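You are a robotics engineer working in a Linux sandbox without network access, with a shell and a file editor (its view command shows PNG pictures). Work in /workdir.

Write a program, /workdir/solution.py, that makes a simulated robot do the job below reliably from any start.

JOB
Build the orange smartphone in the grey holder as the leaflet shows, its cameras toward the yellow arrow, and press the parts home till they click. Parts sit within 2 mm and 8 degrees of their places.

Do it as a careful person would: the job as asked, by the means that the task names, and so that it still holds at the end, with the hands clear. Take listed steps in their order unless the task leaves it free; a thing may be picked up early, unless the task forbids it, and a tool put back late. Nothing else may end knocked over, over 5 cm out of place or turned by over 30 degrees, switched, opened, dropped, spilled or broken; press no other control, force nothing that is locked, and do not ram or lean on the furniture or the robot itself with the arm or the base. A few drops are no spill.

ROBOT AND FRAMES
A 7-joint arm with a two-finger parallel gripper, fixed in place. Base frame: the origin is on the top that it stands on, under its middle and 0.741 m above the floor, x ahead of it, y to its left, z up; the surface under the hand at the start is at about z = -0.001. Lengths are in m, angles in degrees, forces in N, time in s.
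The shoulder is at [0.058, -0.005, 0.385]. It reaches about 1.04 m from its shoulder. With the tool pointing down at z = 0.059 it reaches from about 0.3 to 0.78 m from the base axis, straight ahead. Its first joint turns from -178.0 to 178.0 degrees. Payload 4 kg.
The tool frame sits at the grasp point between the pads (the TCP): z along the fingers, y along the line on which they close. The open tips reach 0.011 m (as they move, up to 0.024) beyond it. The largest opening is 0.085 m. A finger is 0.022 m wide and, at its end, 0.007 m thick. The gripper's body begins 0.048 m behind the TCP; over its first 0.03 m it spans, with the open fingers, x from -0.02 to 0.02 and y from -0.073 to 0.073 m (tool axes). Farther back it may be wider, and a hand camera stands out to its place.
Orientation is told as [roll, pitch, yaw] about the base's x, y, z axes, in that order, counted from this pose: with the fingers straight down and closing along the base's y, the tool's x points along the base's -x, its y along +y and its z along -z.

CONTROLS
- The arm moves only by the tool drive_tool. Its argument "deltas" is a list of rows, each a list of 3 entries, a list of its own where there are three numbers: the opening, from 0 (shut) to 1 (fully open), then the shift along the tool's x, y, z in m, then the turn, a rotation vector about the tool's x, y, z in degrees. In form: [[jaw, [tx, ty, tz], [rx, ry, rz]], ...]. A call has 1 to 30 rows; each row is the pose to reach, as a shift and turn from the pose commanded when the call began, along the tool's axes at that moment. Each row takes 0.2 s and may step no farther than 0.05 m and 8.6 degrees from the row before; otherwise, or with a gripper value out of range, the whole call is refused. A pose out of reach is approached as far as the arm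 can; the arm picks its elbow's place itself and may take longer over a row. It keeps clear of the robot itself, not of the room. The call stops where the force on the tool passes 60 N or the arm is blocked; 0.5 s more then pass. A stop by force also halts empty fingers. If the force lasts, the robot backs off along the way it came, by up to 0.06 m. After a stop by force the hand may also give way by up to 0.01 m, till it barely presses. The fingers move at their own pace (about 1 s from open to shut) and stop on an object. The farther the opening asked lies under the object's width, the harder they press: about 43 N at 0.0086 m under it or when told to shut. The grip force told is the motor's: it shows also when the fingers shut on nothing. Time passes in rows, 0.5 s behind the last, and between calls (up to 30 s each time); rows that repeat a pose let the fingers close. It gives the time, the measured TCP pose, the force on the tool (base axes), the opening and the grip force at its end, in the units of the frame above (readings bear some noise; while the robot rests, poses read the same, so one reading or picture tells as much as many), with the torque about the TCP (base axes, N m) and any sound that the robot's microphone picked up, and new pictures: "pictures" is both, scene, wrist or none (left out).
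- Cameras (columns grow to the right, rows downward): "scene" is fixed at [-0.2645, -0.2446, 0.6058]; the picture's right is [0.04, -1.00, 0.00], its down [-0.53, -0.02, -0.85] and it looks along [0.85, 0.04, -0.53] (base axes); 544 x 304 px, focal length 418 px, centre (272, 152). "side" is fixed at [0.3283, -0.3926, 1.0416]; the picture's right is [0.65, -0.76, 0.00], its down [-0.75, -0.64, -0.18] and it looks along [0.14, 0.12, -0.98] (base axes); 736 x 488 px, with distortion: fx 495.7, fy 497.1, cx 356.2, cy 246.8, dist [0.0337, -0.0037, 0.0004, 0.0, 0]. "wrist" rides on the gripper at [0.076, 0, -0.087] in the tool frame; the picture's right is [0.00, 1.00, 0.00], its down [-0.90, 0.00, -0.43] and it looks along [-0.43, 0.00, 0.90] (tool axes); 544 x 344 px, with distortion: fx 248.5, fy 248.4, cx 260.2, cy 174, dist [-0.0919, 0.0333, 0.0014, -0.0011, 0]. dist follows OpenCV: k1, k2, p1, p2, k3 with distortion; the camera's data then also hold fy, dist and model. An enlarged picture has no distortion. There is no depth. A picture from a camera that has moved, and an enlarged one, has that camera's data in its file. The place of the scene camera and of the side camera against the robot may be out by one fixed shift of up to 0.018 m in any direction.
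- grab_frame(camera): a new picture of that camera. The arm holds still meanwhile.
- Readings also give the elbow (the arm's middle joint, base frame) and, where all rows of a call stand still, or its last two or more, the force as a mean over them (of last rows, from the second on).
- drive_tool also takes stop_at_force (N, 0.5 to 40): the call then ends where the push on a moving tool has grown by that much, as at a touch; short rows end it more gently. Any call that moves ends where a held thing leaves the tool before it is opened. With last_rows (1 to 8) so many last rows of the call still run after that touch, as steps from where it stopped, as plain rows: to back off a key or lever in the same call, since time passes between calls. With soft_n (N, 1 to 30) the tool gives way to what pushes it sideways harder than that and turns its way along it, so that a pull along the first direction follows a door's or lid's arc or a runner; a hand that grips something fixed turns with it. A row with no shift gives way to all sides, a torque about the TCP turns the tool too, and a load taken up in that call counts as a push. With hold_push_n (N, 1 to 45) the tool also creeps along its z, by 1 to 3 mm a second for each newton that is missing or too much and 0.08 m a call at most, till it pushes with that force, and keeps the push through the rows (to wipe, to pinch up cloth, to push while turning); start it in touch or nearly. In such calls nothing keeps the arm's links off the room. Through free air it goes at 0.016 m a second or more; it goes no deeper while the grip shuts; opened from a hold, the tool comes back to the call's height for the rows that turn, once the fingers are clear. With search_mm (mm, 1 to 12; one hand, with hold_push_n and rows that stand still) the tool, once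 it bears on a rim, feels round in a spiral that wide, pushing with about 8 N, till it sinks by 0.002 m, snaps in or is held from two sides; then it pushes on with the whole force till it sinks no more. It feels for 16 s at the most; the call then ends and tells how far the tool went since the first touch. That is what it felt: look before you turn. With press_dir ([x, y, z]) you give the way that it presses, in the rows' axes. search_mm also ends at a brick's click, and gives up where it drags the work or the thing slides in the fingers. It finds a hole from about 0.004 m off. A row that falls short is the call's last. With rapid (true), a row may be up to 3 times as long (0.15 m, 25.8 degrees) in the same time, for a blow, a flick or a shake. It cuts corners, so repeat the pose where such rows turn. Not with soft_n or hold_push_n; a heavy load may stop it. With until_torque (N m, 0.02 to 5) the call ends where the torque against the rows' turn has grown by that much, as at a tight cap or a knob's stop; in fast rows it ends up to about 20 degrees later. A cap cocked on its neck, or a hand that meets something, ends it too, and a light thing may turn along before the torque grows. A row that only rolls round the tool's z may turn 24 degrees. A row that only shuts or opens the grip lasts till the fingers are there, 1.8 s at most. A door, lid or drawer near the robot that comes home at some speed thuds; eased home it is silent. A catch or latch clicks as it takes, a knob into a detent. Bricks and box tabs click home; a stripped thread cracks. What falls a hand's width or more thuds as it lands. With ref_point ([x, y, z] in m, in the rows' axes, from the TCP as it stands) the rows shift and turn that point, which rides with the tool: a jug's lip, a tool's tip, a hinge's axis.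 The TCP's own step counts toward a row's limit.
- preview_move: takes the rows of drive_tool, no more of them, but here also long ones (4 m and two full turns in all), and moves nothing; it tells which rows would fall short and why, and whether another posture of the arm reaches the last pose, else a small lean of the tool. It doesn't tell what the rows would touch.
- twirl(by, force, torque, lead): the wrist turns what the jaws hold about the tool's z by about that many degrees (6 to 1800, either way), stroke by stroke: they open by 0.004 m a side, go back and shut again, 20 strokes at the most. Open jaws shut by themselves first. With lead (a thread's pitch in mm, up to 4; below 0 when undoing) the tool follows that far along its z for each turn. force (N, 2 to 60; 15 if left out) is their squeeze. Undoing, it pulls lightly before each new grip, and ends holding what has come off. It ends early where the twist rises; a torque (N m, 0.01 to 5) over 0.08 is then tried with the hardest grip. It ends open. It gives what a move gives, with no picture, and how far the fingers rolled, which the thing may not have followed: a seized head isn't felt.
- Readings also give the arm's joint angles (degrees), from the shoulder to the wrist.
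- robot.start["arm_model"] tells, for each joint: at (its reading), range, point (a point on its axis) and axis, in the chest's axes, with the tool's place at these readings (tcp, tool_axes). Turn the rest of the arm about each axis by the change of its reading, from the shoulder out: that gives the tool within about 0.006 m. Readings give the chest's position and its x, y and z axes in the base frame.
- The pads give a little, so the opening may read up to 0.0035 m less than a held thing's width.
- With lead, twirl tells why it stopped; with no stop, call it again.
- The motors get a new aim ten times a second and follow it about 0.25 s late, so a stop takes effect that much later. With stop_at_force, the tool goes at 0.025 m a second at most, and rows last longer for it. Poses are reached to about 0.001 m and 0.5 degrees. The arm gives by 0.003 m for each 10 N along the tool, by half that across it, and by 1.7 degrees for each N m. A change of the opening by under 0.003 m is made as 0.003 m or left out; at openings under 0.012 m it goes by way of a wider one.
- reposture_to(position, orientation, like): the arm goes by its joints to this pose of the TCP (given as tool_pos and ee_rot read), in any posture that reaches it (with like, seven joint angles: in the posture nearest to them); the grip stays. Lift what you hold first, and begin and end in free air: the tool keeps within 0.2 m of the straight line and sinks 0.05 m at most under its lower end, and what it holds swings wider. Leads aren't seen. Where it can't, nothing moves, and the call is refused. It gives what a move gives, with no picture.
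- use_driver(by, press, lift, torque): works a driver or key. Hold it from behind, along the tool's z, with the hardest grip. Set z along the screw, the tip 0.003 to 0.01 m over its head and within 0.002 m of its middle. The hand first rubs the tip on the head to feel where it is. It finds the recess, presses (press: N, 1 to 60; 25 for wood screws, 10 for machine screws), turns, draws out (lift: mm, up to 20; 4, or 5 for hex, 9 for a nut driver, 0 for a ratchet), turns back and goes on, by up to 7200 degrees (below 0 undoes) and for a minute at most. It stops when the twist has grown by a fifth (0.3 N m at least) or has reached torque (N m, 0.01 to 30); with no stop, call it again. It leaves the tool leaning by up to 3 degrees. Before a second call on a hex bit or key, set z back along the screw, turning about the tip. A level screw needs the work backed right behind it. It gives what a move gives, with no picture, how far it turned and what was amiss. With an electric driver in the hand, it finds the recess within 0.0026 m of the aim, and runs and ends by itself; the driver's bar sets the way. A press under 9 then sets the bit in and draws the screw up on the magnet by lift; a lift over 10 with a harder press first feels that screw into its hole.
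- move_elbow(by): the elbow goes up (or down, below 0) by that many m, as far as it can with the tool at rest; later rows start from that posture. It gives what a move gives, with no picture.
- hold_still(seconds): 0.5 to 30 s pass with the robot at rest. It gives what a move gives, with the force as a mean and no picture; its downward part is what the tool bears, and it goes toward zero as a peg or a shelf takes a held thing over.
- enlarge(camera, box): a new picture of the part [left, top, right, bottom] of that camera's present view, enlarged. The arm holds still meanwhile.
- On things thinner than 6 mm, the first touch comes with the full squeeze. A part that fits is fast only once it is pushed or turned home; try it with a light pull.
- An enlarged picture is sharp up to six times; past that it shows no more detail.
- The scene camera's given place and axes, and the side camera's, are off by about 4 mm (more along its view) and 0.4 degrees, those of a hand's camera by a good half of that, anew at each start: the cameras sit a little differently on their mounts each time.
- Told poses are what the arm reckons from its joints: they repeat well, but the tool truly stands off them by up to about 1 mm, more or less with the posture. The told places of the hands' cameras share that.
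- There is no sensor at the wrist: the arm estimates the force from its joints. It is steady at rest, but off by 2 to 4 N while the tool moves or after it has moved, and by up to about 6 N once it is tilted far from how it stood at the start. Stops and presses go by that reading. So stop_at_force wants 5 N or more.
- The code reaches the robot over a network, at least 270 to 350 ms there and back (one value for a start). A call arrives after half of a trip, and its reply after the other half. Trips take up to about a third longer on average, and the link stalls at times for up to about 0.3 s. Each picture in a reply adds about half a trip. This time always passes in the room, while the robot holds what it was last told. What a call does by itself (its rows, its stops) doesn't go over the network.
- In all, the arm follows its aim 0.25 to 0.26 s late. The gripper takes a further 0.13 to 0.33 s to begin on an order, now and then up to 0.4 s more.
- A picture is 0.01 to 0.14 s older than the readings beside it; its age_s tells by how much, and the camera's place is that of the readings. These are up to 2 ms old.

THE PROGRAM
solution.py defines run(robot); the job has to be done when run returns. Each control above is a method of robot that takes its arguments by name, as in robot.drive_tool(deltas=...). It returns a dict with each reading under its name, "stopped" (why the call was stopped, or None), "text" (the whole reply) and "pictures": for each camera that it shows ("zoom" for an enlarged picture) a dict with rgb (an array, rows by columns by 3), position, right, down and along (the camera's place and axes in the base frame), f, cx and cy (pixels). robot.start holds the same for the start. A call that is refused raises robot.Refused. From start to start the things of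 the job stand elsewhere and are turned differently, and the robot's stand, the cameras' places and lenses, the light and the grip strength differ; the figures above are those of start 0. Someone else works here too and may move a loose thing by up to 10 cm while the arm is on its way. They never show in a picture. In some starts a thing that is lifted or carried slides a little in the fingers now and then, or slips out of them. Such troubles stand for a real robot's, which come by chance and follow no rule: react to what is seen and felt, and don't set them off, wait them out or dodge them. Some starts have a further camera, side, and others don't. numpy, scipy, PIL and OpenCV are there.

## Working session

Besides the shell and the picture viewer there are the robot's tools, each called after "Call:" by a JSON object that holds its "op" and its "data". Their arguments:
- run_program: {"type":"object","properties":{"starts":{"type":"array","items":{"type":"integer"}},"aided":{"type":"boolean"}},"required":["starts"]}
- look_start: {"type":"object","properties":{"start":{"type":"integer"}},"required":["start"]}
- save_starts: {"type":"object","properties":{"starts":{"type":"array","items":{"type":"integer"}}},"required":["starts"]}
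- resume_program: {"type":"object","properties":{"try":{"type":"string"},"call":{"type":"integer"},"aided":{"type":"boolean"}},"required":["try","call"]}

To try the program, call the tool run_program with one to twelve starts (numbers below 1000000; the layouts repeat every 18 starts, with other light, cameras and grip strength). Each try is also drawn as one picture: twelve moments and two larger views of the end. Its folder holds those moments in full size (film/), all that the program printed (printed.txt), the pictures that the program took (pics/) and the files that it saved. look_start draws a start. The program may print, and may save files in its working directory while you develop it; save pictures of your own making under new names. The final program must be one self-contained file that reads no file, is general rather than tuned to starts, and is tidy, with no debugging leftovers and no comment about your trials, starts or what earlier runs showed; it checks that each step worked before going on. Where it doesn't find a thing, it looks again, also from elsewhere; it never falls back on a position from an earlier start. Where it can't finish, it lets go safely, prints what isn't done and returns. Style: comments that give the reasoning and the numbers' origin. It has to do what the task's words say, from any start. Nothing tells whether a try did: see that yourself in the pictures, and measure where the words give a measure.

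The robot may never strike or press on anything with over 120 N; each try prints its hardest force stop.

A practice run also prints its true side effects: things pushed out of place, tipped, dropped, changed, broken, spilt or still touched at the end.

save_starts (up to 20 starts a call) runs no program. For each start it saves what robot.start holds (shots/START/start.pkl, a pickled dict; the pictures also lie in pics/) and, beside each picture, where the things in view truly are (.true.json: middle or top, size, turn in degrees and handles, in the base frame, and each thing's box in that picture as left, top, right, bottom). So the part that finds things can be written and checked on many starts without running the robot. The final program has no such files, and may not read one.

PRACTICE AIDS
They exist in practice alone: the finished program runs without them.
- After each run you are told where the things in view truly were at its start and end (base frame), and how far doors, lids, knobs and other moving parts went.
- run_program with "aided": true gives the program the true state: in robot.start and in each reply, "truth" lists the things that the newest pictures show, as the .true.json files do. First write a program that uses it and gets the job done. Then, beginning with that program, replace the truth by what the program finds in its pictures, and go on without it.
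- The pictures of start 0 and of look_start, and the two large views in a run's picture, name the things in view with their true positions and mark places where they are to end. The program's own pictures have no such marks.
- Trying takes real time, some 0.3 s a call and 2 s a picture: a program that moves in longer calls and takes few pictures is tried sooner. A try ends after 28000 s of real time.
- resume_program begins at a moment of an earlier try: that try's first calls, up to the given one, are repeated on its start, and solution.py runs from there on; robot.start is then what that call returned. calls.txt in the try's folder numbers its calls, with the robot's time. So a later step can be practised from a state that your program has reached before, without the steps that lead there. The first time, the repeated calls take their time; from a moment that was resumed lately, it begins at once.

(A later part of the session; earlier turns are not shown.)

```bash
cd /workdir; cat src/1_geometry.py src/2_kit.py src/3_vision.py
```

```text
"""Builds the orange smartphone in its holder, in the leaflet's order.

Lengths are in mm and angles in degrees; poses are 4 x 4 matrices in the base frame.
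"""
import contextlib
import copy
import functools
import itertools
from dataclasses import dataclass

import cv2
import numpy as np
from scipy.ndimage import binary_fill_holes
from scipy.spatial.transform import Rotation


class Trouble(Exception):
    """A step did not work out."""


# ------------------------------------------------------------------ geometry

DOWN = np.diag([-1.0, 1.0, -1.0, 1.0])  # the tool's axes at roll = pitch = yaw = 0
inv = np.linalg.inv
norm = np.linalg.norm


def pose(place=(0, 0, 0), turn=(0, 0, 0)):
    T = np.eye(4)
    T[:3, :3] = cv2.Rodrigues(np.radians(np.asarray(turn, float)))[0]
    T[:3, 3] = place
    return T


def level(x=0.0, y=0.0, z=0.0, yaw=0.0):
    return pose((x, y, z), (0, 0, yaw))


def carry(T, points):
    return np.asarray(points) @ T[:3, :3].T + T[:3, 3]


def turn_of(T):
    return Rotation.from_matrix(T[:3, :3]).as_rotvec(degrees=True)


def yaw_of(T):
    return np.degrees(np.arctan2(-T[0, 1], T[1, 1]))


def tilt_of(T):
    return np.degrees(np.arccos(min(1.0, abs(T[2, 2]))))


def flattened(T):
    return level(*T[:3, 3], yaw_of(T))


def wrap(angle, period=360.0):
    return (angle + period / 2) % period - period / 2


def apart(A, B):
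    """Distance between two poses as seen from above."""
    return norm(A[:2, 3] - B[:2, 3])


# ------------------------------------------------------------------- the kit
# Sizes, patterns and colours are measured on enlarged pictures of the kit. A model's
# origin is the middle of its underside; +y is the end that goes toward the arrow.

STEEL, WHITE, BLACK, SLATE = (150, 150, 148), (185, 185, 180), (45, 45, 48), (100, 103, 112)
GOLD, COPPER, RED, ORANGE = (175, 138, 48), (170, 98, 52), (165, 45, 42), (195, 72, 42)
GREEN, BLUE, LENS, INK = (45, 108, 62), (40, 62, 120), (45, 55, 105), (15, 17, 27)


@dataclass
class Face:
    """A level rounded rectangle of one colour.

    Where a wall has the colour of the face above it, the edge that shows is the wall's
    foot. `near` and `far` give that height for the sides toward and away from the camera.
    """
    colour: tuple
    w: float
    h: float
    z: float
    r: float = 0.0
    x: float = 0.0
    y: float = 0.0
    near: float = None
    far: float = None
    exact: bool = True  # whether the outline is true to the thing

    def depth(self, points):
        """How far points lie inside the outline (negative outside)."""
        d = abs(points[..., :2] - (self.x, self.y)) - (self.w / 2 - self.r, self.h / 2 - self.r)
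        return self.r - norm(np.maximum(d, 0), axis=-1) - np.minimum(d.max(-1), 0)

    def outline(self, step):
        """Rows of x, y, outward normal, near height and far height along the outline."""
        a, b, rows = self.w / 2 - self.r, self.h / 2 - self.r, []

        def spread(half):
            n = int(np.ceil(2 * half / step)) if half > 0.35 else 0
            return ((np.arange(n) + 0.5) * 2 / max(n, 1) - 1) * half

        for s in (1, -1):
            rows += [(u, s * self.h / 2, 0, s) for u in spread(a)]
            rows += [(s * self.w / 2, u, s, 0) for u in spread(b)]
        if self.r > 1.2 or not rows:
            n = 4 * int(np.ceil(2 * self.r / step))
            for t in (np.arange(n) + 0.5) * 2 * np.pi / n:
                c, s = np.cos(t), np.sin(t)
                rows.append((np.sign(c) * a + self.r * c, np.sign(s) * b + self.r * s, c, s))
        heights = [self.z if z is None else z for z in (self.near, self.far)]
        return np.array([(x + self.x, y + self.y, nx, ny, *heights) for x, y, nx, ny in rows])


def disc(colour, d, z, **more):
    return Face(colour, d, d, z, d / 2, **more)


def grid(colour, w, h, z, xs, ys, **more):
    return [Face(colour, w, h, z, x=x, y=y, **more) for x in xs for y in ys]


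class Model:
    """How a thing looks from above: faces painted one over the other."""

    def __init__(self, name, height, folds, faces, rim=True, behind=None, legs=0.0):
        self.name, self.faces, self.height, self.behind = name, faces, height, behind
        self.legs = legs  # a bracket is a thin plate on two legs of this height, at its ends along x
        self.folds = folds  # it looks the same after 1/folds of a turn; 0 if it is round
        self.size = np.array([2 * max(abs(f.x) + f.w / 2 for f in faces),
                              2 * max(abs(f.y) + f.h / 2 for f in faces)])
        self.colours = np.array([f.colour for f in faces] + [behind or BLACK], float)
        outlines = [f.outline(np.sqrt(self.size.prod()) / 40 + 0.4) for f in faces if f.exact]
        edges = np.vstack(outlines)
        inner, outer = (self.face_at(edges[:, :2] + s * edges[:, 2:4]) for s in (-0.1, 0.1))
        step = self.colours[outer] - self.colours[inner]
        keep = np.where(outer < 0, rim, step.any(1))
        # The colour step across an edge is known, except at the rim, where anything may lie behind.
        # Metal brightens and darkens with the light, so of a small step only the change of hue counts.
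        step -= step.mean(1, keepdims=True) * (abs(step.mean(1, keepdims=True)) < 40)
        known = ((outer >= 0) | bool(behind)) & (norm(step, axis=1) > 10)
        step *= (known / np.maximum(norm(step, axis=1), 1))[:, None]
        self.edges, self.steps = edges[keep], step[keep]
        self.widths = np.repeat([min(f.w, f.h) for f in faces if f.exact], [len(o) for o in outlines])[keep]
        # Points away from all edges, with the face that each lies on, for comparing colours.
        points = (np.random.default_rng(0).random((300, 2)) - 0.5) * self.size
        index, clear = self.face_at(points), np.min([abs(f.depth(points)) for f in faces], 0)
        keep = (index >= 0) & (clear > 0.2 + self.size.min() / 100)
        self.patches = np.c_[points, self.height_at(points)][keep], index[keep]

    @functools.lru_cache(maxsize=None)
    def blurred(self, blur):
        """The colours at the patches when details are smeared over `blur` mm."""
        points, own = self.patches
        index = self.face_at(points[:, None, :2] + blur * np.random.default_rng(0).normal(size=(24, 2)))
        return self.colours[np.where(index < 0, own[:, None], index)].mean(1)

    def overturned(self):
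        """The plain shapes that a fallen part may show: on its back and, if it is stout, on a side."""
        body, (w, h), t = self.faces[0], self.size, self.height
        folds = 2 if self.folds == 1 else self.folds
        back = Face(body.colour, w, h, t - self.legs - 0.3, body.r, near=body.near if t > 5 else None)
        return [Model(self.name, t, folds, [back], behind=self.behind, legs=self.legs)] + [
            Model(self.name, high, 2, [Face(body.colour, long - 0.6, t, high - 0.4)])
            for long, high in {(w, h), (h, w)} if high < 4.5 * t]

    def face_at(self, points):
        index = np.full(points.shape[:-1], -1)
        for k, face in enumerate(self.faces):
            index[face.depth(points) > 0] = k
        return index

    def height_at(self, points):
        return np.array([face.z for face in self.faces] + [-np.inf])[self.face_at(points)]

    def corners(self, margin=0.0):
        x, y = self.size / 2 + margin
        return np.array(list(itertools.product((-x, x), (-y, y), (0, self.height))))

    def box(self, T, margin=0.0):
        corners = self.corners(margin)
        return T, corners[0], corners[-1]


FLOOR, RIM = 2.4, 3.8  # heights of the frame's pocket floors and of the walls between them

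JACK = Model("headphone jack", 4.2, 2, [
    Face(GREEN, 7, 14, 4.0, 0.8), *grid(GOLD, 1.5, 2.2, 4.2, (-2, 2), (-4, 0, 4))])
EARPIECE = Model("earpiece", 3.4, 2, [Face(STEEL, 15, 9, 3.1, 0.8), Face(BLACK, 12, 6, 3.4, 1.5)])
FRONT_CAMERA = Model("front camera", 4.0, 4, [
    Face(GOLD, 9, 9, 3.7, 0.8), disc(BLACK, 6.4, 4), disc(LENS, 1.4, 4)])
REAR_CAMERA = Model("rear camera", 5.0, 4, [
    Face(STEEL, 12, 12, 4.6, 0.8), disc(BLACK, 9.4, 5), disc(LENS, 2, 5)])
MOTOR = Model("vibration motor", 3.4, 0, [disc(STEEL, 9.9, 3.1), disc(RED, 8, 3.4)])
CARD_READER = Model("memory card reader", 3.2, 2, [
    Face(STEEL, 11, 14, 2.9, 0.8), *grid(GOLD, 0.8, 8, 3.2, np.arange(-3.5, 4, 1.4), (0,))])
SIM_READER = Model("sim reader", 3.2, 2, [
    Face(STEEL, 11, 24, 2.9, 0.8), *grid(BLACK, 2, 4, 3.2, (-2.4, 2.4), (-7, 0, 7))])
SPEAKER = Model("loudspeaker", 4.2, 2, [
    Face(BLACK, 19, 15, 3.9, 1.5, near=0.5), Face(SLATE, 14, 10, 4.2, 2)])
PORT_BOARD = Model("charging port board", 4.2, 1, [
    Face(GREEN, 28, 15, 1.5, 1, near=0.8), Face(STEEL, 8.8, 7, 4.2, 0.8, 2.6, -4, exact=False),
    Face(BLACK, 8, 3.4, 2.6, 0, -8, 3.7, near=1.6),
    *[Face(STEEL, 0.8, 1.5, 1.6, x=x, y=y) for x, y in ((-2.67, 5.5), (4.9, 5.25), (-9.87, -1.15))],
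    *[Face(STEEL, 1.5, 0.8, 1.6, x=x, y=y) for x, y in ((5.33, 3.52), (-9.24, 0.52), (-6.97, -5.69), (-5.67, 0))]])
MAIN_BOARD = Model("main board", 2.6, 1, [
    Face(BLUE, 50, 22, 2.6, 1), Face(WHITE, 3.8, 13.2, 2.6, x=21.6),
    Face(GOLD, 14.55, 16.55, 1.6, 0.8, 11, near=2.6), Face(BLUE, 12.5, 14.5, 1.6, 0.5, 11),
    Face(GOLD, 24.55, 16.55, 1.6, 0.8, -10.5, near=2.6), Face(BLUE, 22.5, 14.5, 1.6, 0.5, -10.5),
    Face(BLACK, 8, 9, 1.6, x=11), Face(BLACK, 11, 11, 1.6, x=-13), Face(BLACK, 5, 7, 1.6, x=-3.5, y=2)])
SMALL_SHIELD = Model("small shield", 2.8, 2, [
    Face(COPPER, 14, 16, 2.5, 0.6), *grid(BLACK, 1, 1, 2.8, (-3.5, 3.5), (-4, 0, 4), r=0.5)])
LARGE_SHIELD = Model("large shield", 2.8, 2, [
    Face(STEEL, 24, 16, 2.5, 0.6), *grid(BLACK, 1, 1, 2.8, (-6, 6), (-4, 0, 4), r=0.5)])
BATTERY = Model("battery", 4.6, 1, [
    Face(BLACK, 40, 57, 4.2, 1.5, near=0.5), Face(WHITE, 38, 49, 4.6, 0.5, y=-3),
    Face(COPPER, 38, 5.6, 4.6, y=24.9)], rim=False)  # its black rim does not show on the frame
WIDE_BRACKET = Model("wide bracket", 4.8, 2, [
    Face(BLACK, 53.2, 21, 4.6, near=3.8), Face(SLATE, 40, 14, 4.8)], legs=3.6)
NARROW_BRACKET = Model("narrow bracket", 4.2, 2, [
    Face(STEEL, 52.6, 14, 4.2), *grid(GOLD, 40, 1.4, 4.2, (0,), (-3, 3))], legs=3.0)
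COVER = Model("orange cover", 7.8, 1, [
    Face(ORANGE, 59, 126, 7.8, 8, near=0), disc(GOLD, 8, 6.8, y=26),
    disc(BLACK, 10, 7.1, x=-18, y=51)], behind=SLATE)  # all else is less orange
COVER_PATCH = Model("patch of the cover", 7.8, 0, [disc(ORANGE, 7, 7.8)])
SENSOR = Model("fingerprint sensor", 2.8, 0, [disc(STEEL, 11.8, 2.5), disc(WHITE, 10, 2.8, exact=False)])
# In some light the sensor's steel is as bright as its white face. Only the edge between them tells its top from its back.
SENSOR_FACE = Model("sensor's face", 2.8, 0, [disc(STEEL, 11.8, 2.5), disc(WHITE, 10, 2.8)], rim=False)
GLASS = Model("camera glass", 2.8, 4, [
    Face(STEEL, 15, 15, 2.5, 1.5), Face(INK, 13, 13, 2.8, 1), disc(LENS, 7, 2.8)])

# The middles of the frame's pockets, which are 0.3 mm wider all round than their parts.
POCKETS = {JACK: (22, 50), EARPIECE: (-2, 53), FRONT_CAMERA: (12, 53), REAR_CAMERA: (-18, 51),
           MOTOR: (21, -32), CARD_READER: (21, -16), SIM_READER: (21, 6), SPEAKER: (15, -50),
           PORT_BOARD: (-10.5, -50), MAIN_BOARD: (0, 31.5), BATTERY: (-6.5, -10.5)}
FRAME = Model("frame", RIM, 1, [
    Face(STEEL, 59, 126, FLOOR, 8), Face(BLACK, 56.4, 123.4, RIM, 6.7, near=FLOOR),
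    *[Face(STEEL, *(part.size + 0.6), FLOOR, 0 if part.folds else 5.3, x, y, near=RIM)
      for part, (x, y) in POCKETS.items()]], rim=False)  # its shiny rim shows several edges

# The holder's bed carries the frame. The arrow is drawn as a disc inside its triangle.
PLATE, BED = 10.2, 24.0
SCREW_HEADS = grid(WHITE, 7.6, 7.6, PLATE + 1, (-42.5, 42.5), (-79, 79), r=3.8)
HOLDER = Model("holder", BED, 1, [
    Face(SLATE, 101, 174, PLATE, 6, near=0), Face(BLACK, 45, 134, BED, near=PLATE),
    *grid(BLACK, 67, 16, BED + 3, (0,), (-59, 59), near=PLATE), *SCREW_HEADS,
    disc(GOLD, 13, BED, y=75, exact=False)])
ARROW = Model("arrow", BED, 0, [disc(GOLD, 10, BED)])
HOLDER_BOXES = [((-50.5, -87, 0), (50.5, 87, PLATE + 1)), ((-22.5, -67, 0), (22.5, 87, BED))] + [
    ((x - 5.5, y - 8, 0), (x + 5.5, y + 8, BED + 3.9)) for x in (-28, 28) for y in (-59, 59)]

# The sides of the two shut fingers as the wrist camera sees them, with the slit between the pads.
FINGERS = Model("fingers", 0, 2, [Face(SLATE, 11.2, 33.8, 0), Face(BLACK, 1.6, 33.8, 0)])


@dataclass(eq=False)
class Step:
    """A part, what it goes onto, and its seat there."""
    part: Model
    base: Model
    seat: np.ndarray
    proud: float = 0.0  # how far a catch holds it above its seat until it is pressed; 0 if it drops in
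    walls: float = 1.6  # how high above the seat something is in its way

    @property
    def release(self):
        """A catch takes hold of its part from 3.6 mm down. Were the part still in the fingers, the frame would shake."""
        return 4.4 * bool(self.proud)

    @property
    def hover(self):
        """The height above the seat at which the part is lined up."""
        return max(self.walls + 0.35, self.release)


def pocket(part, proud=0.0, **more):
    return Step(part, FRAME, level(*POCKETS[part], FLOOR), proud, **more)


# The leaflet's steps 2 to 12, one to a line. Within a line, the order leaves room for the fingers.
STEPS = [
    Step(FRAME, HOLDER, level(z=BED), walls=6),
    pocket(JACK), pocket(EARPIECE),
    pocket(FRONT_CAMERA, 1.4), pocket(REAR_CAMERA, 1.4),
    pocket(MOTOR), pocket(CARD_READER), pocket(SIM_READER),
    pocket(PORT_BOARD, 1.4), pocket(SPEAKER),
    pocket(MAIN_BOARD, 1.4, walls=5.2),  # the fingers reach below it, and have to stay above the jack
    Step(LARGE_SHIELD, MAIN_BOARD, level(-10.5, 0, 1.8), 1.2), Step(SMALL_SHIELD, MAIN_BOARD, level(11, 0, 1.8), 1.2),
    pocket(BATTERY, 1.4, walls=4.2),
    *[Step(bracket, FRAME, level(0, y, RIM), 1.4, walls=4.6) for bracket, y in ((WIDE_BRACKET, 31.5), (NARROW_BRACKET, -50))],
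    Step(COVER, FRAME, level(z=FLOOR), 1.4, walls=7),
    Step(SENSOR, COVER, level(0, 26, 6.8), 1.2), Step(GLASS, COVER, level(-18, 51, 6.8), 1.2)]


# -------------------------------------------------------------------- vision


def told_pose(picture):
    T = pose(np.array(picture["position"]) * 1000)
    T[:3, :3] = Rotation.from_matrix(np.transpose([picture[k] for k in ("right", "down", "along")])).as_matrix()
    return T


class View:
    """An undistorted picture, its camera's pose, and boxes (pose, low, high) that hide things in it."""

    def __init__(self, picture, T=None, boxes=()):
        rgb, self.f = np.ascontiguousarray(picture["rgb"]), picture["f"]
        self.centre = np.array([picture["cx"], picture["cy"]]) - 0.5
        if picture.get("dist") is not None:
            K = np.array([[self.f, 0, self.centre[0]], [0, self.f, self.centre[1]], [0, 0, 1]])
            lens = K.copy()
            lens[1, 1] = picture.get("fy", self.f)
            rgb = cv2.undistort(rgb, lens, np.array(picture["dist"], float), None, K)
        self.rgb = cv2.GaussianBlur(rgb.astype(np.float32), (0, 0), 0.7)
        self.shape = np.array(rgb.shape[1::-1])
        self.T = told_pose(picture) if T is None else T
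        self.boxes = list(boxes)

    def behind(self, boxes):
        """The same view with more things in the way."""
        view = copy.copy(self)
        view.boxes = self.boxes + boxes
        return view

    def pixels(self, points):
        q = (points - self.T[:3, 3]) @ self.T[:3, :3]
        return self.centre + self.f * q[..., :2] / np.maximum(q[..., 2:], 1)

    def sample(self, pixels):
        return cv2.remap(self.rgb, np.clip(pixels, -9, 9999).astype(np.float32), None, cv2.INTER_CUBIC,
                         borderMode=cv2.BORDER_REPLICATE)

    def slide(self, T, z):
        """Moves a pose along the line of sight to the height z."""
        ray = T[:3, 3] - self.T[:3, 3]
        return pose(ray * (z - T[2, 3]) / ray[2]) @ T

    def grain(self, point):
        """The size of a pixel at a point."""
        return max((point - self.T[:3, 3]) @ self.T[:3, 2], 1) / self.f

    def shows(self, points):
        pixels = self.pixels(points)
        seen = ((pixels > 3) & (pixels < self.shape - 4)).all(-1)
        for T, low, high in self.boxes:
            eye = carry(inv(T), self.T[:3, 3])
            ray = carry(inv(T), points) - eye + 1e-9
            a, b = (low - eye) / ray, (high - eye) / ray
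            enter, leave = np.minimum(a, b).max(-1), np.maximum(a, b).min(-1)
            seen &= (enter > leave) | (enter > 1) | (leave < 0)
        return seen


def edges_of(model, T, eye):
    """The model's edge points and normals, in its own axes, as they show from `eye`."""
    e = model.edges
    toward = ((carry(inv(T), eye)[:2] - e[:, :2]) * e[:, 2:4]).sum(1) > 0
    return np.c_[e[:, :2], np.where(toward, e[:, 4], e[:, 5])], np.c_[e[:, 2:4], np.zeros(len(e))]


class Match:
    """The picture's edges within `reach` pixels of where a model at T would have them."""

    def __init__(self, view, model, T, reach):
        points, normals = edges_of(model, T, view.T[:3, 3])
        seen = view.shows(carry(T, points)) & (model.widths > 3 * view.grain(T[:3, 3]))
        self.count, self.points, self.across = seen.sum(), points[seen], np.zeros((0, 2))
        self.found = self.weight = self.skew = np.zeros(0)
        known, side = model.steps[seen].any(1), np.argmax(np.c_[normals, -normals][seen], 1)
        # Many things have a like outline, so the pattern inside has to agree as well; if there is none, every side.
        self.kinds = (known, ~known) if model.steps.any() else [side == k for k in set(side)]
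        if not self.count:
            return
        normals, steps = normals[seen], model.steps[seen]
        at = view.pixels(carry(T, self.points))
        along = view.pixels(carry(T, self.points + 0.1 * np.cross(normals, (0, 0, 1)))) - at
        along /= norm(along, axis=1)[:, None]
        across = along[:, ::-1] * (1, -1)
        outward = view.pixels(carry(T, self.points + 0.1 * normals)) - at
        self.across = across * np.sign((outward * across).sum(1))[:, None]
        s = np.arange(-reach - 1.5, reach + 1.6, 0.5)
        line = at[:, None] + s[:, None] * self.across[:, None]
        left, middle, right = (view.sample(line + k * along[:, None]) for k in (-1.2, 0, 1.2))
        profile = (left + middle + right) / 3
        slope, s = profile[:, 4:] - profile[:, :-4], s[3:-3]
        power = np.where(known[:, None], (slope * steps[:, None]).sum(2), norm(slope, axis=2))
        before, here, after = power[:, :-2], power[:, 1:-1], power[:, 2:]
        peaks = np.where((here >= before) & (here >= after) & (here > 6), here, 0)  # grain stays under 6
        best = np.arange(self.count), np.argmax(np.sqrt(peaks) * np.exp(-0.5 * (s / reach) ** 2), 1)
        a, b, c = before[best], here[best], after[best]
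        offset = s[best[1]] + np.clip(0.25 * (a - c) / np.minimum(a - 2 * b + c, -1e-6), -0.25, 0.25)
        self.found = (at * self.across).sum(1) + offset
        # In a mesh or in print there is some edge everywhere, but it seldom runs the right way.
        self.skew = norm((right - left)[:, 3:-3][best], axis=1) / np.maximum(norm(slope[:, 1:-1][best], axis=1), 6)
        self.skew *= np.minimum(model.widths[seen] / view.grain(T[:3, 3]) / 10, 1)  # small shapes look rounded
        # Rims are bevelled and catch the light, so printed edges count for more.
        self.weight = (peaks[best] > 0) * np.where(known, 1.0, 0.25)

    def misses(self, view, T):
        return (view.pixels(carry(T, self.points)) * self.across).sum(1) - self.found


def reaches(views, T, off):
    """How many pixels to look for edges, round by round, if a pose is right to about `off` mm."""
    return np.geomspace(np.clip(off / min(view.grain(T[:3, 3]) for view in views), 3, 24), 2, 4)


def adjust(sights, spread, rounds):
    """Robust least squares on edges.

    sights(x) lists (view, model, pose) for the unknowns x, which lie within about `spread`
    of zero. Returns x and, for each sight, the share of its visible edges that agree.
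    """
    x, stiffness = np.zeros(len(spread)), 1 / np.square(spread)
    for reach in rounds:
        matches = [Match(*sight, reach) for sight in sights(x)]

        def misses(values):
            return np.concatenate([m.misses(view, T) for m, (view, _, T) in zip(matches, sights(values))])

        r, weight = misses(x), np.concatenate([m.weight for m in matches])
        J = np.stack([(misses(x + e) - r) * 1e3 for e in 1e-3 * np.eye(len(x))], 1)
        d = np.zeros(len(x))
        for k in range(6):
            w = weight / (1 + ((r + J @ d) / max(0.7, reach / (1 + k))) ** 2) ** 2 / 0.4 ** 2
            d = -np.linalg.solve((J.T * w) @ J + np.diag(stiffness), (J.T * w) @ r + stiffness * x)
        x += d
    shares = []
    for m, (view, _, T) in zip(matches, sights(x)):
        slack = 1 + np.where(m.weight < 1, 0.2, 0.03) / view.grain(T[:3, 3])
        agree = (m.weight > 0) & (m.skew < 0.6) & (abs(m.misses(view, T)) < slack)
        worst = sorted(agree[kind].mean() for kind in m.kinds if kind.sum() >= 4)[:2]
        shares.append(np.sqrt(worst[0] * worst[-1]) if worst else 0.0)
    return x, shares


def fit(model, views, T, spread, off=0.8):
    """Refines a pose that is right to about `off` mm; returns it and the least share of agreeing edges."""
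    def sights(x):
        moved = T @ pose(x[:3], x[3:6])
        # Each further picture's told place is good to 0.15 mm against the first one's.
        shifts = np.vstack([np.zeros(3), x[6:].reshape(-1, 3)])
        return [(view, model, pose(shift) @ moved) for view, shift in zip(views, shifts)]

    x, shares = adjust(sights, [*spread] + [0.15] * (3 * len(views) - 3), reaches(views, T, off))
    return T @ pose(x[:3], x[3:6]), min(shares)


def hue(rgb):
    """Colour without brightness, and brightness, both on a log scale."""
    logs = np.log(np.maximum(rgb, 0) + 15)
    return logs - logs.mean(-1, keepdims=True), logs.mean(-1)


def likeness(view, model, T):
    """How well the colours inside the outline agree with the model's, from 0 to 1."""
    points, index = model.patches
    points = carry(T, points)
    seen = view.shows(points)
    if seen.mean() < 0.25:
        return 0.0
    index = index[seen]
    tint, light = hue(view.sample(view.pixels(points[seen])[None])[0])
    tint0, light0 = hue(model.blurred(round(1.2 * view.grain(T[:3, 3]), 1))[seen])
    fading = np.maximum(norm(tint, axis=1), 0.55) / np.maximum(norm(tint0, axis=1), 0.55)
    tint0 *= np.minimum(fading, 1)[:, None]  # glare washes a strong colour out, but not to grey
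    weight = 1 / np.sqrt(np.bincount(index)[index])
    gain = np.clip(np.average(light - light0, weights=weight), -0.7, 0.6)  # from deep shade to glare
    miss = (norm(tint - tint0, axis=1) / (0.25 + 0.3 * norm(tint0, axis=1))) ** 4 + ((light - light0 - gain) / 0.55) ** 4
    return np.average(1 / (1 + miss), weights=weight)


@dataclass
class Sighting:
    score: float
    T: np.ndarray
    shape: Model

    def seen_in(self, view):
        """The score, less the share of the thing that is out of sight."""
        return self.score * view.shows(carry(self.T, self.shape.patches[0])).mean()


def lattice(T, n, cell, z=0.0):
    """A square grid of points that reaches n cells from a pose's origin."""
    ticks = np.arange(-n, n + 1) * cell
    return carry(T, np.dstack([*np.meshgrid(ticks, ticks), np.full((len(ticks),) * 2, z)]))


def laid_flat(view, points, cell):
    """The picture laid onto a grid of points, on a log scale."""
    over = int(np.clip(round(cell / view.grain(points.mean((0, 1)))), 1, 3))
    flat = view.sample(cv2.resize(view.pixels(points), None, fx=over, fy=over))
    flat = cv2.resize(flat, points.shape[1::-1], interpolation=cv2.INTER_AREA)
    return cv2.GaussianBlur(np.log(np.maximum(flat, 0) + 25), (0, 0), 0.6)


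def edge_directions(view, points, cell):
    """The doubled direction of the picture's edges at a grid of points."""
    flat = laid_flat(view, points, cell)
    gx, gy = (cv2.Sobel(flat, -1, *order, scale=1 / 8) for order in ((1, 0), (0, 1)))
    xx, yy, xy = (gx * gx).sum(2), (gy * gy).sum(2), (gx * gy).sum(2)
    return (np.dstack([xx - yy, 2 * xy]) * (view.shows(points) / (xx + yy + 0.06 ** 2))[..., None]).astype(np.float32)


def spot(view, model, guess, radius, swing=180.0, spread=(2, 2, 0.5, 0.1, 0.1, 5)):
    """Sightings of a model within `radius` and `swing` of a guess, in the guess's plane, best first.

    Edge directions propose places whatever lies behind; fitted edges and colours then score them.
    A wide search is made on a coarse grid first.
    """
    eye, top, coarse = view.T[:3, 3], np.median(model.edges[:, 5]), radius > 30
    size = np.sqrt(model.size.prod())
    cell = max(size / 30 + 0.4 if coarse else size / 45, 0.25, 0.8 * view.grain(guess[:3, 3]))
    half = int(norm(model.size) / 2 / cell) + 3
    n = int(radius / cell) + half
    ticks = np.arange(-n, n + 1) * cell
    field = edge_directions(view, lattice(guess, n, cell, top), cell)
    swing = min(swing, 180 / model.folds) if model.folds else 0
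    yaws = np.linspace(-swing, swing, 2 * int(np.radians(swing) * half / 1.7 + 1) + 1) if swing > 3 else [0]
    scores = []
    for yaw in yaws:
        turn = level(yaw=yaw)
        edge, normal = (carry(turn, v[model.widths > 2 * cell]) for v in edges_of(model, guess @ turn, eye))
        ray = carry(inv(guess), eye) - edge
        edge = edge + ray * (top - edge[:, 2:]) / ray[:, 2:]
        column, row = np.clip(np.round(edge[:, :2] / cell).astype(int) + half, 0, 2 * half).T
        pattern = np.zeros((2 * half + 1, 2 * half + 1, 2), np.float32)
        np.add.at(pattern, (row, column), np.c_[normal[:, 0] ** 2 - normal[:, 1] ** 2, 2 * normal[:, 0] * normal[:, 1]])
        scores.append(cv2.matchTemplate(field, pattern / len(edge), cv2.TM_CCORR))
    scores = np.array(scores)
    best, ranked = scores.max(0), []
    peaks = np.argwhere((best > 0.15) & (best == cv2.dilate(best, np.ones((5, 5)))))
    for r, c in sorted(peaks, key=lambda peak: -best[tuple(peak)])[:25]:
        # Edges hardly tell a thing from itself turned end for end; its colours do.
        for reverse in (0, 180) if swing == 180 else (0,):
            T = guess @ level(ticks[c + half], ticks[r + half], 0, yaws[scores[:, r, c].argmax()] + reverse)
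            ranked.append(Sighting(best[r, c] * likeness(view, model, T), T, model))
    sightings = []
    for candidate in sorted(ranked, key=lambda s: -s.score)[:3]:
        if candidate.score > 0.08 and coarse:
            sightings += spot(view, model, candidate.T, min(3 * cell, 30), 8, spread)[:1]
        elif candidate.score > 0.08 and not any(s.score > 0.9 for s in sightings):
            T, share = fit(model, [view], candidate.T, spread, 2 * cell)
            sightings.append(Sighting(share * likeness(view, model, T), T, model))
    return sorted(sightings, key=lambda s: -s.score)


def blobs(view, part, middle, half):
    """Poses of patches that stand out from what is round them and could be the part, seen from any side."""
    cell = max(part.size.min() / 15, 1)
    points = lattice(middle, int(half / cell), cell)
    flat = np.clip((laid_flat(view, points, cell) - 3.1) * 100, 0, 255).astype(np.uint8)
    odd = (norm(flat - cv2.medianBlur(flat, 45).astype(float), axis=2) > 45) & view.shows(points)
    odd = cv2.morphologyEx(odd.astype(np.uint8), cv2.MORPH_OPEN, np.ones((3, 3)))  # drops thin shadows
    _, _, sizes, centres = cv2.connectedComponentsWithStats(odd)
    return [pose(points[round(row), round(column)] - middle[:3, 3]) @ middle
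            for (column, row), area in zip(centres[1:], sizes[1:, cv2.CC_STAT_AREA] * cell ** 2)
            if 0.7 * part.size.min() * part.height < area < 3 * part.size.prod()]


def shows_face(view, part, T):
    """The cover and the sensor look alike from both sides, but for a hole and a fine ring."""
    if part is COVER:
        hole = T @ level(*POCKETS[REAR_CAMERA])
        return view.shows(carry(hole, COVER_PATCH.corners())).all() and likeness(view, COVER_PATCH, hole) < 0.5
    return part is not SENSOR or fit(SENSOR_FACE, [view], T, (1, 1, 2, 0.1, 0.1, 0.1))[1] > 0.4


def on_side(view, part, shape, T):
    """The pose of a part that stands on a side: it faces the camera if its pattern shows, and else away."""
    if carry(inv(T), view.T[:3, 3])[1] < 0:
        T = T @ level(yaw=180)
    upright = pose((0, -part.height / 2, shape.height / 2), (-90, 0, 0)) @ level(yaw=90 * (shape.height != part.size[1]))
    facing = any(s.score > 0.4 for half in (0, 180) for s in spot(view, part, T @ upright @ level(yaw=half), 3, 0))
    return T @ level(yaw=180 * (not facing)) @ upright
```

```bash
cd /workdir; cat src/5_bench.py
```

```text
# ----------------------------------------------------------------- the bench

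MAT, STAND = 3.8, 7.0  # a mat's thickness, and the height of the stands that carry the parts on it
SURVEY = 310.0  # the TCP's height for looking round, above the leaflets
CARRY = 72.0  # the TCP's height above the table on the way, clear of the finished phone
LIKELY, SURE = 0.45, 0.7  # the least score of a thing that is partly hidden, and the most that another thing gets
TILE = 130.0  # so much of the table shows the smallest part well enough in one picture
CELL, REACH = 1.5, 800  # the size of a cell in the map of the table, and how many there are to each side
FLAT = (2, 2, 0.01, 0.1, 0.1, 5)  # how far off the pose of a level thing at a known height may be
HELD = (2, 2, 0.01, 0.5, 0.5, 2)  # the same for a part between the pads
AFAR = (4, 4, 1.5, 0.1, 0.1, 5)  # the same for a level thing seen from high up, whose size tells little of its height
LEVEL = (4, 4, 4, 0.1, 0.1, 5)  # the same for a level thing seen from close by
FREE = (6, 6, 6, 8, 8, 5)  # the same for a thing that lies anyhow
# Points on the outside of the hand and its camera, and of the wrist behind them, in the tool's axes.
HULL = np.array([(93, 0, -93), (80, 25, -85), (80, -25, -85), (-51, 0, -78), (45, 0, -150), (-45, 0, -150)]
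                + [(0, side * y, z) for side in (1, -1) for y, z in ((45, -20), (70, -55), (45, -150))])
WRIST = np.array([(0, y, z) for y in (-55, 55) for z in (-230, -310, -390)])
# What a wide view shows at a pixel: bare table; one of the kit's mats; either; either, or anything that they surround.
BARE, MATS, FLOORING, LOW = range(4)


def floor_masks(view):
    """The table is the commonest colour with little red in it; the mats have still less."""
    tint = hue(cv2.blur(view.rgb, (3, 3)))[0]
    cool = tint[(tint[..., 0] < -0.1) & (tint[..., 1] > tint[..., 2] + 0.08)]
    table = np.median(cool, axis=0) if len(cool) else np.array([-0.3, 0.2, 0.1])
    bare = (norm(tint - table, axis=2) < 0.11).astype(np.uint8)
    plain = cv2.morphologyEx(bare | (tint[..., 0] < table[0]), cv2.MORPH_OPEN, np.ones((5, 5)))
    # A loose part may have a mat's colour, but it covers less than 900 pixels.
    _, patches, stats, _ = cv2.connectedComponentsWithStats(cv2.morphologyEx(plain & ~bare, cv2.MORPH_OPEN, np.ones((5, 5))))
    mats = ((patches > 0) & (stats[patches, cv2.CC_STAT_AREA] > 900)).astype(np.uint8)
    mats, flooring = (cv2.morphologyEx(mask, cv2.MORPH_CLOSE, np.ones((19, 19))) for mask in (mats, plain))
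    return cv2.medianBlur(bare, 3), binary_fill_holes(mats & ~bare), flooring, binary_fill_holes(plain)


class Bench:
    """Finds things, and keeps track of where they are and where there is room."""

    def __init__(self, robot, arm):
        self.robot, self.arm = robot, arm
        self.at = {}  # the latest pose of each thing whose place is known
        self.last = {}  # where each lost part was last
        self.fallen = set()  # the parts that may not be face up
        self.shapes = {}  # the shape that each part shows
        self.stands = {}  # boxes round the stands that parts were taken from
        self.mirages = []  # (part, pose) where a closer look did not find it
        self.overviews = []  # (wide view, its masks)
        self.table = 0.0
        self.mats = np.zeros((2 * REACH + 1,) * 2)  # a map of the table; positive where the latest views show a mat

    def shape(self, part):
        return self.shapes.get(part, part)

    def note(self, part, shape, T):
        """The kit is laid out the way round that it goes in, so of like turns the one nearest to the holder's is taken."""
        if shape.folds:
            askew = yaw_of(T) - yaw_of(self.at[HOLDER])
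            turn = wrap(askew, 360 / shape.folds) - askew
        elif tilt_of(T) > 10:  # a round part that leans is to be taken across its level diameter
            turn = np.degrees(np.arctan2(T[2, 1], T[2, 0]))
        else:  # and a level one square to the stands near it, or the fingers might take its own stand along
            nearest = min((box[0] for box in self.fixtures()), key=lambda P: apart(P, T))
            turn = (yaw_of(nearest) - yaw_of(T)) * (shape is part)
        self.at[part], self.shapes[part] = T @ level(yaw=turn), shape

    def lose(self, part, T):
        self.at.pop(part, None)
        self.last[part] = T

    def find_holder(self):
        """The fixed cameras suggest where the holder is and the hand's camera confirms it."""
        def suggestions():
            for camera in sorted(set(self.robot.start["pictures"]) - {"wrist"}):
                view = View(self.robot.grab_frame(camera=camera)["pictures"][camera])
                yield from (s.T for s in spot(view, HOLDER, level(450, 0, self.table), 850)[:2] if s.score > 0.3)
            for bearing, distance in itertools.product((0, -40, 40, -80, 80), (400, 650)):
                yield level(yaw=bearing) @ level(distance, 0, self.table)

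        for guess in suggestions():
            view = self.oversee(guess[:3, 3])
            for sighting in spot(view, HOLDER, guess, 250, spread=(5, 5, 10, 0.1, 0.1, 5)):
                # Nothing but the arrow tells its two ends apart.
                ways = [flattened(sighting.T) @ level(yaw=yaw) for yaw in (0, 180)]
                arrows = [likeness(view, ARROW, T @ level(y=HOLDER.faces[-1].y)) for T in ways]
                if sighting.score > 0.5 and max(arrows) > min(arrows) + 0.15:
                    self.at[HOLDER], self.table = ways[np.argmax(arrows)], sighting.T[2, 3]
                    return
        raise Trouble("the holder is not in sight")

    def oversee(self, point):
        """Takes a wide view from high above a point, or from as near to that as the arm gets."""
        arm = self.arm
        out = point[:2] - arm.shoulder[:2]
        place = arm.shoulder[:2] + out * np.clip(norm(out), 300, 670) / norm(out)
        arm.jaw = 0
        arm.travel(arm.upright(*place, SURVEY, np.copysign(90, arm.joints[6])), SURVEY)
        view = arm.look()
        self.chart(view)
        return view

    def chart(self, view):
        masks = floor_masks(view)
        self.overviews.append((view, masks))
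        (column, row), n = (view.T[:2, 3] / CELL).astype(int), 220
        points = lattice(level(column * CELL, row * CELL), n, CELL, self.table + MAT / 2)
        votes = cv2.remap(2.0 * masks[MATS] - 1, view.pixels(points).astype(np.float32), None, cv2.INTER_LINEAR)
        window = self.mats[REACH + row - n:REACH + row + n + 1, REACH + column - n:REACH + column + n + 1]
        window += 0.6 * view.shows(points) * (votes - window)

    def tiles(self, near, half):
        """Enlarged pictures of the table round the holder, outward from `near`, each with the pose of its middle."""
        tiles = carry(self.at[HOLDER], [(x * TILE, y * TILE, 0) for x in range(-3, 4) for y in (-2, -1, 0, 1)])
        tiles = [near] + [t for t in tiles if norm(t[:2] - near[:2]) > 30]
        while tiles:
            # The hand stays where it is for as long as that gives a good view of some tile.
            offsets = abs(carry(inv(self.arm.T), tiles))
            handy = (offsets[:, 0] < 55) & (offsets[:, 1] < 210) & (self.arm.T[2, 3] > SURVEY - 10)
            k = np.argmin(norm(tiles - near, axis=1) - 1000 * handy)
            tile = tiles.pop(k)
            if not handy[k]:
                try:
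                    self.oversee(tile)
                except Trouble as trouble:
                    print(f"{trouble}; looking elsewhere")
                    continue
            middle = level(*tile[:2], self.table + 6, yaw_of(self.arm.T))
            yield self.arm.look(carry(middle, [(x, y, 0) for x in (-half, half) for y in (-half, half)])), middle

    def survey(self, parts):
        """Looks over the table until each of the parts has been seen clearly."""
        best = dict.fromkeys(sorted(parts, key=lambda part: -part.size.prod()), LIKELY)
        half = TILE / 2 + 20 + 0.7 * min(part.size.max() for part in parts)
        for view, middle in self.tiles(self.at[HOLDER][:3, 3], half):
            for sighting in (s for part in best if best[part] < SURE for s in spot(view, part, middle, half + 15, spread=AFAR)):
                part, z = sighting.shape, np.clip(sighting.T[2, 3], self.table, self.table + MAT + STAND)
                T = view.slide(flattened(sighting.T), z)
                # Screws, pockets and chips look like small parts, and these like each other.
                unsure = [p for p in parts if best[p] < SURE or p.size.max() < 30]
                if not self.may_lie_at(T, LOW) or part.size.max() < 30 and not self.vacant(T[:3, 3], 0, *unsure):
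                    continue
                rivals = [p for p in parts if p is part or p in self.at and apart(self.at[p], T) < 6]
                score, bar = sighting.seen_in(view), max(best[p] for p in rivals)
                if score < max(bar - 0.1, 0.3) or bar > 0.85:
                    continue
                close = self.arm.look(carry(T, part.corners(16)))
                score = max([s.seen_in(close) for s in spot(close, part, T, 5, 8, AFAR)], default=0)
                if score > bar:
                    for rival in rivals:
                        best[rival] = LIKELY
                        self.at.pop(rival, None)
                    best[part] = score
                    self.note(part, part, T)
            if min(best.values()) >= SURE:
                return

    def may_lie_at(self, T, layer):
        """Rules out the pictures on the leaflets, and with FLOORING also other people's things."""
        return self.seen_against(T[None, :3, 3], layer).max() > 0 or apart(T, self.at[HOLDER]) < 100

    def credit(self, part, shape, T):
        """How far a sighting is to be believed, going by where it is."""
        def alike(face):
            return norm(hue(face.colour)[0] - hue(shape.faces[0].colour)[0]) < 0.4

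        # The top of another thing may look like the part; any patch of like colour may look like its plain back.
        patches = [(P @ level(face.x, face.y), face.w * face.h) for thing, P in self.at.items()
                   if thing is not part and apart(T, P) < 100 and (thing in (HOLDER, FRAME) or not self.covered(thing))
                   for face in (thing.faces[:1] if shape is part and thing is not HOLDER else thing.faces) if alike(face)]
        if shape is not part:
            patches += [(P @ level(*np.add(low, high) / 2), np.subtract(high, low)[:2].prod()) for P, low, high in self.fixtures()]
        twin = any(apart(T, P) < 5 and 0.35 < area / shape.size.prod() < 2 for P, area in patches)
        twin |= shape is not part and not self.vacant(T[:3, 3], 0, part, FRAME, *(
            thing for thing in self.at if thing.faces[0].colour != shape.faces[0].colour))
        misled = sum(p is part and apart(T, P) < 5 for p, P in self.mirages)
        return self.may_lie_at(T, LOW if shape is part else FLOORING) * 0.55 ** twin * 0.85 ** misled

    def search(self, part):
        """Finds a lost part, however it lies. What might be it is enlarged and read, outward from where it was."""
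        near, half = self.last.get(part, self.at[HOLDER]), TILE / 2 + 12 + 0.7 * part.size.max()
        best, read = Sighting(0.4, None, None), []
        self.fallen.add(part)
        for k, (view, middle) in enumerate(self.tiles(near[:3, 3], half)):
            on_holder = apart(middle, self.at[HOLDER]) < half + 60
            hints = [s.T for z in (0, BED)[:1 + on_holder] for shape in [part] + part.overturned
                     for s in spot(view, shape, raised(middle, z), half + 15, spread=AFAR)
                     if s.score > (0.25 if shape is part else 0.45) and self.credit(part, shape, self.land(view, s.T)) > 0.6]
            hints += [T for T in blobs(view, part, middle, half) if apart(T, self.at[HOLDER]) > 30
                      and self.credit(part, part.overturned[0], self.land(view, T)) > 0.6 and self.vacant(T[:3, 3], 2, HOLDER)]
            for T in [flattened(near)] * (k == 0) + [self.land(view, T) for T in hints]:
                if best.score < 0.65 and not any(apart(T, P) < 6 for P in read):
                    read.append(T)
                    close = self.arm.look(carry(T, part.corners(16)))
                    for sighting in self.readings(part, close, T, 6 + part.size.max() / 8):
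                        P = self.land(close, flattened(sighting.T))
                        score = sighting.score * self.credit(part, sighting.shape, P) * (1 - apart(P, near) / 2000)
                        if score > best.score:
                            best = Sighting(score, P, sighting.shape)
            if best.score > (0.65 if k < 4 else 0.55):
                break
        if best.T is None:
            raise Trouble(f"the {part.name} is not in sight")
        self.note(part, part, best.T)  # how it lies is left to a closer look
        if best.shape is part and best.score > SURE:
            self.fallen.discard(part)

    def land(self, view, T):
        """Moves a pose along the line of sight onto whatever is known to be there."""
        ray = np.array([view.slide(T, self.table + z) for z in np.arange(36.5, -1, -1)])
        return ray[np.argmax(self.depths(ray[:, :3, 3], None) > 0)]

    def readings(self, part, view, T, radius):
        """How a part may lie within `radius` of T, going by one picture; the likeliest way comes first."""
        low = flattened(self.land(view, T))
        heights = {3 * round(z / 3) for z in (T[2, 3], low[2, 3], self.table + MAT + STAND)}
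        flat = [view.slide(flattened(T), z) for z in heights]
        leaning = [raised(low, 4) @ level(yaw=yaw) @ pose(turn=(0, tilt, 0)) for yaw in range(0, 360, 45)
                   for tilt in (20, 40, 58) if np.sin(np.radians(tilt)) * part.size.min() < BED]
        found = []
        # A plain shape also fits the outline of the part face up, so it has to fit much better.
        ways = [([part], flat + [T] * int(tilt_of(T) > 3), FREE, 1), ([part], leaning, FREE, 0.9),
                (part.overturned[:1], flat, FREE, 0.8), (part.overturned[1:], flat, LEVEL, 0.78)]
        for shapes, guesses, spread, weight in ways if part in self.fallen else ways[:2]:
            if not any(s.score > SURE and s.shape is part for s in found):
                found += [Sighting(s.score * weight, s.T, shape) for shape in shapes for guess in guesses
                          for s in spot(view, shape, guess, radius, spread=spread)[:1]
                          if shape is not part or part not in self.fallen or shows_face(view, part, s.T)]
        return sorted((s for s in found if s.score > LIKELY), key=lambda s: -s.score)

    def examine(self, part):
        """Measures a loose part from close by, however it lies and whatever it lies on; returns the view."""
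        arm, T = self.arm, self.at[part]

        def look_from_above(by):
            here = arm.T
            arm.move(arm.within_reach(pose(by * flattened(here)[:3, 0]) @ here))
            second = arm.look(carry(T, part.corners(16)))
            arm.move(here)
            return second

        self.lose(part, T)
        view = arm.look(carry(T, part.corners(16)))
        found = self.readings(part, view, T, 16)
        if not found:  # a lamp may be mirrored in it
            view = look_from_above(65)
            found = self.readings(part, view, T, 16)
        if not found:
            self.mirages.append((part, T))
            raise Trouble(f"the {part.name} is not where it was")
        T, shape = found[0].T, found[0].shape
        if shape is part and tilt_of(T) > 10 and part.size.max() < 30:
            # In one picture a small thing's tilt looks like its mirror image; a second picture tells them apart.
            views = [view, look_from_above(45)]
            T = max((fit(part, views, s.T, FREE, 2) for s in found[:8] if s.shape is part), key=lambda f: f[1])[0]
        if shape is not part:  # a bare outline tells little of the distance
            T = flattened(fit(shape, [view], self.land(view, flattened(T)), FLAT, 2)[0])
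        # The tilt of a small thing is uncertain: it counts only if it lifts a corner noticeably.
        elif np.ptp(carry(T, shape.corners())[::2, 2]) < 1.5 or tilt_of(T) < 1.5:
            T = flattened(fit(shape, [view], flattened(T), LEVEL)[0])
            T = view.slide(T, max(T[2, 3], self.table))
            self.fallen.discard(part)
        if shape in part.overturned[1:]:
            T, shape = on_side(view, part, shape, T), part
        self.note(part, shape, T)
        return view

    def fixtures(self):
        return [(self.at[HOLDER], low, high) for low, high in HOLDER_BOXES] + list(self.stands.values())

    def covered(self, part):
        return self.overlap(carry(self.at[part], [(0, 0, part.height)]), part) > 0

    def hidden(self, part, T):
        """The share of a part's corners that other things hide from the camera of a hand at T."""
        top = carry(self.at[part], self.shape(part).corners(-1)[1::2])
        rays = top + np.linspace(0.02, 0.16, 8)[:, None, None] * ((T @ self.arm.mount)[:3, 3] - top)
        return (self.depths(rays.reshape(-1, 3), part).reshape(-1, 4).max(0) > 0).mean()

    def on_mat(self, points):
        column, row = np.clip(points[:, :2] / CELL + REACH + 0.5, 0, 2 * REACH).astype(int).T
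        return self.mats[row, column] > 0

    def depths(self, points, but):
        """How far each point would have to rise to be clear of the table, the mats and all things but one."""
        depths = self.table + MAT * self.on_mat(points) - points[:, 2]
        boxes = self.fixtures() + [self.shape(thing).box(T, 0.3) for thing, T in self.at.items() if thing not in (HOLDER, but)]
        span = norm(np.ptp(points, axis=0)) + 110
        for T, low, high in boxes:
            if norm(T[:2, 3] - points[0, :2]) < span:
                q = carry(inv(T), points)
                over = ((q[:, :2] > low[:2]) & (q[:, :2] < high[:2])).all(1) & (tilt_of(T) < 50 or q[:, 2] > low[2])
                sunk = T is self.at.get(FRAME) and np.max([face.depth(q[over]) for face in FRAME.faces[2:]], 0) > 1
                depths[over] = np.maximum(depths[over], high[2] - (RIM - FLOOR) * sunk - q[over, 2])
        return depths

    def overlap(self, points, but):
        return self.depths(points, but).max()

    def vacant(self, points, margin, *but):
        """Whether points, seen from above, are `margin` clear of all known things but some."""
        return np.all([(abs(carry(inv(flattened(T)), points)[..., :2]) > self.shape(thing).size / 2 + margin).any(-1)
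                       for thing, T in self.at.items() if thing not in but], 0)

    def seen_against(self, points, layer):
        """For each wide view, 1 where it shows a point against that layer, -1 against anything else, 0 if not at all."""
        votes = []
        for view, masks in self.overviews:
            column, row = np.moveaxis(np.clip(view.pixels(points), 0, view.shape - 1).round().astype(int), -1, 0)
            votes.append(view.shows(points) * (2 * masks[layer][row, column].astype(int) - 1))
        return np.array(votes)

    def bare(self, points, but=None):
        return (self.seen_against(points, BARE).sum(0) > 0) & ~self.on_mat(points) & self.vacant(points, 3, but)

    def doubts(self, T):
        """How many points of the hand would be where the camera has not seen through to the table."""
        return (self.seen_against(carry(T, HULL), LOW).max(0) < 1).sum()

    def roomy(self, T, but):
        """Whether a hand that leans far has only low things under it, and only flooring where it comes close."""
        points = carry(T, np.vstack([HULL, WRIST]))
        below, heights = points * (1, 1, 0) + (0, 0, self.table), points[:, 2] - self.table
        return (((self.seen_against(below, LOW).max(0) > 0) | (heights > 280))
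                & ((self.seen_against(below, FLOORING).max(0) > 0) | (heights > 50))
                & (self.bare(below, but) | (heights > MAT + STAND + 10))).all()
```

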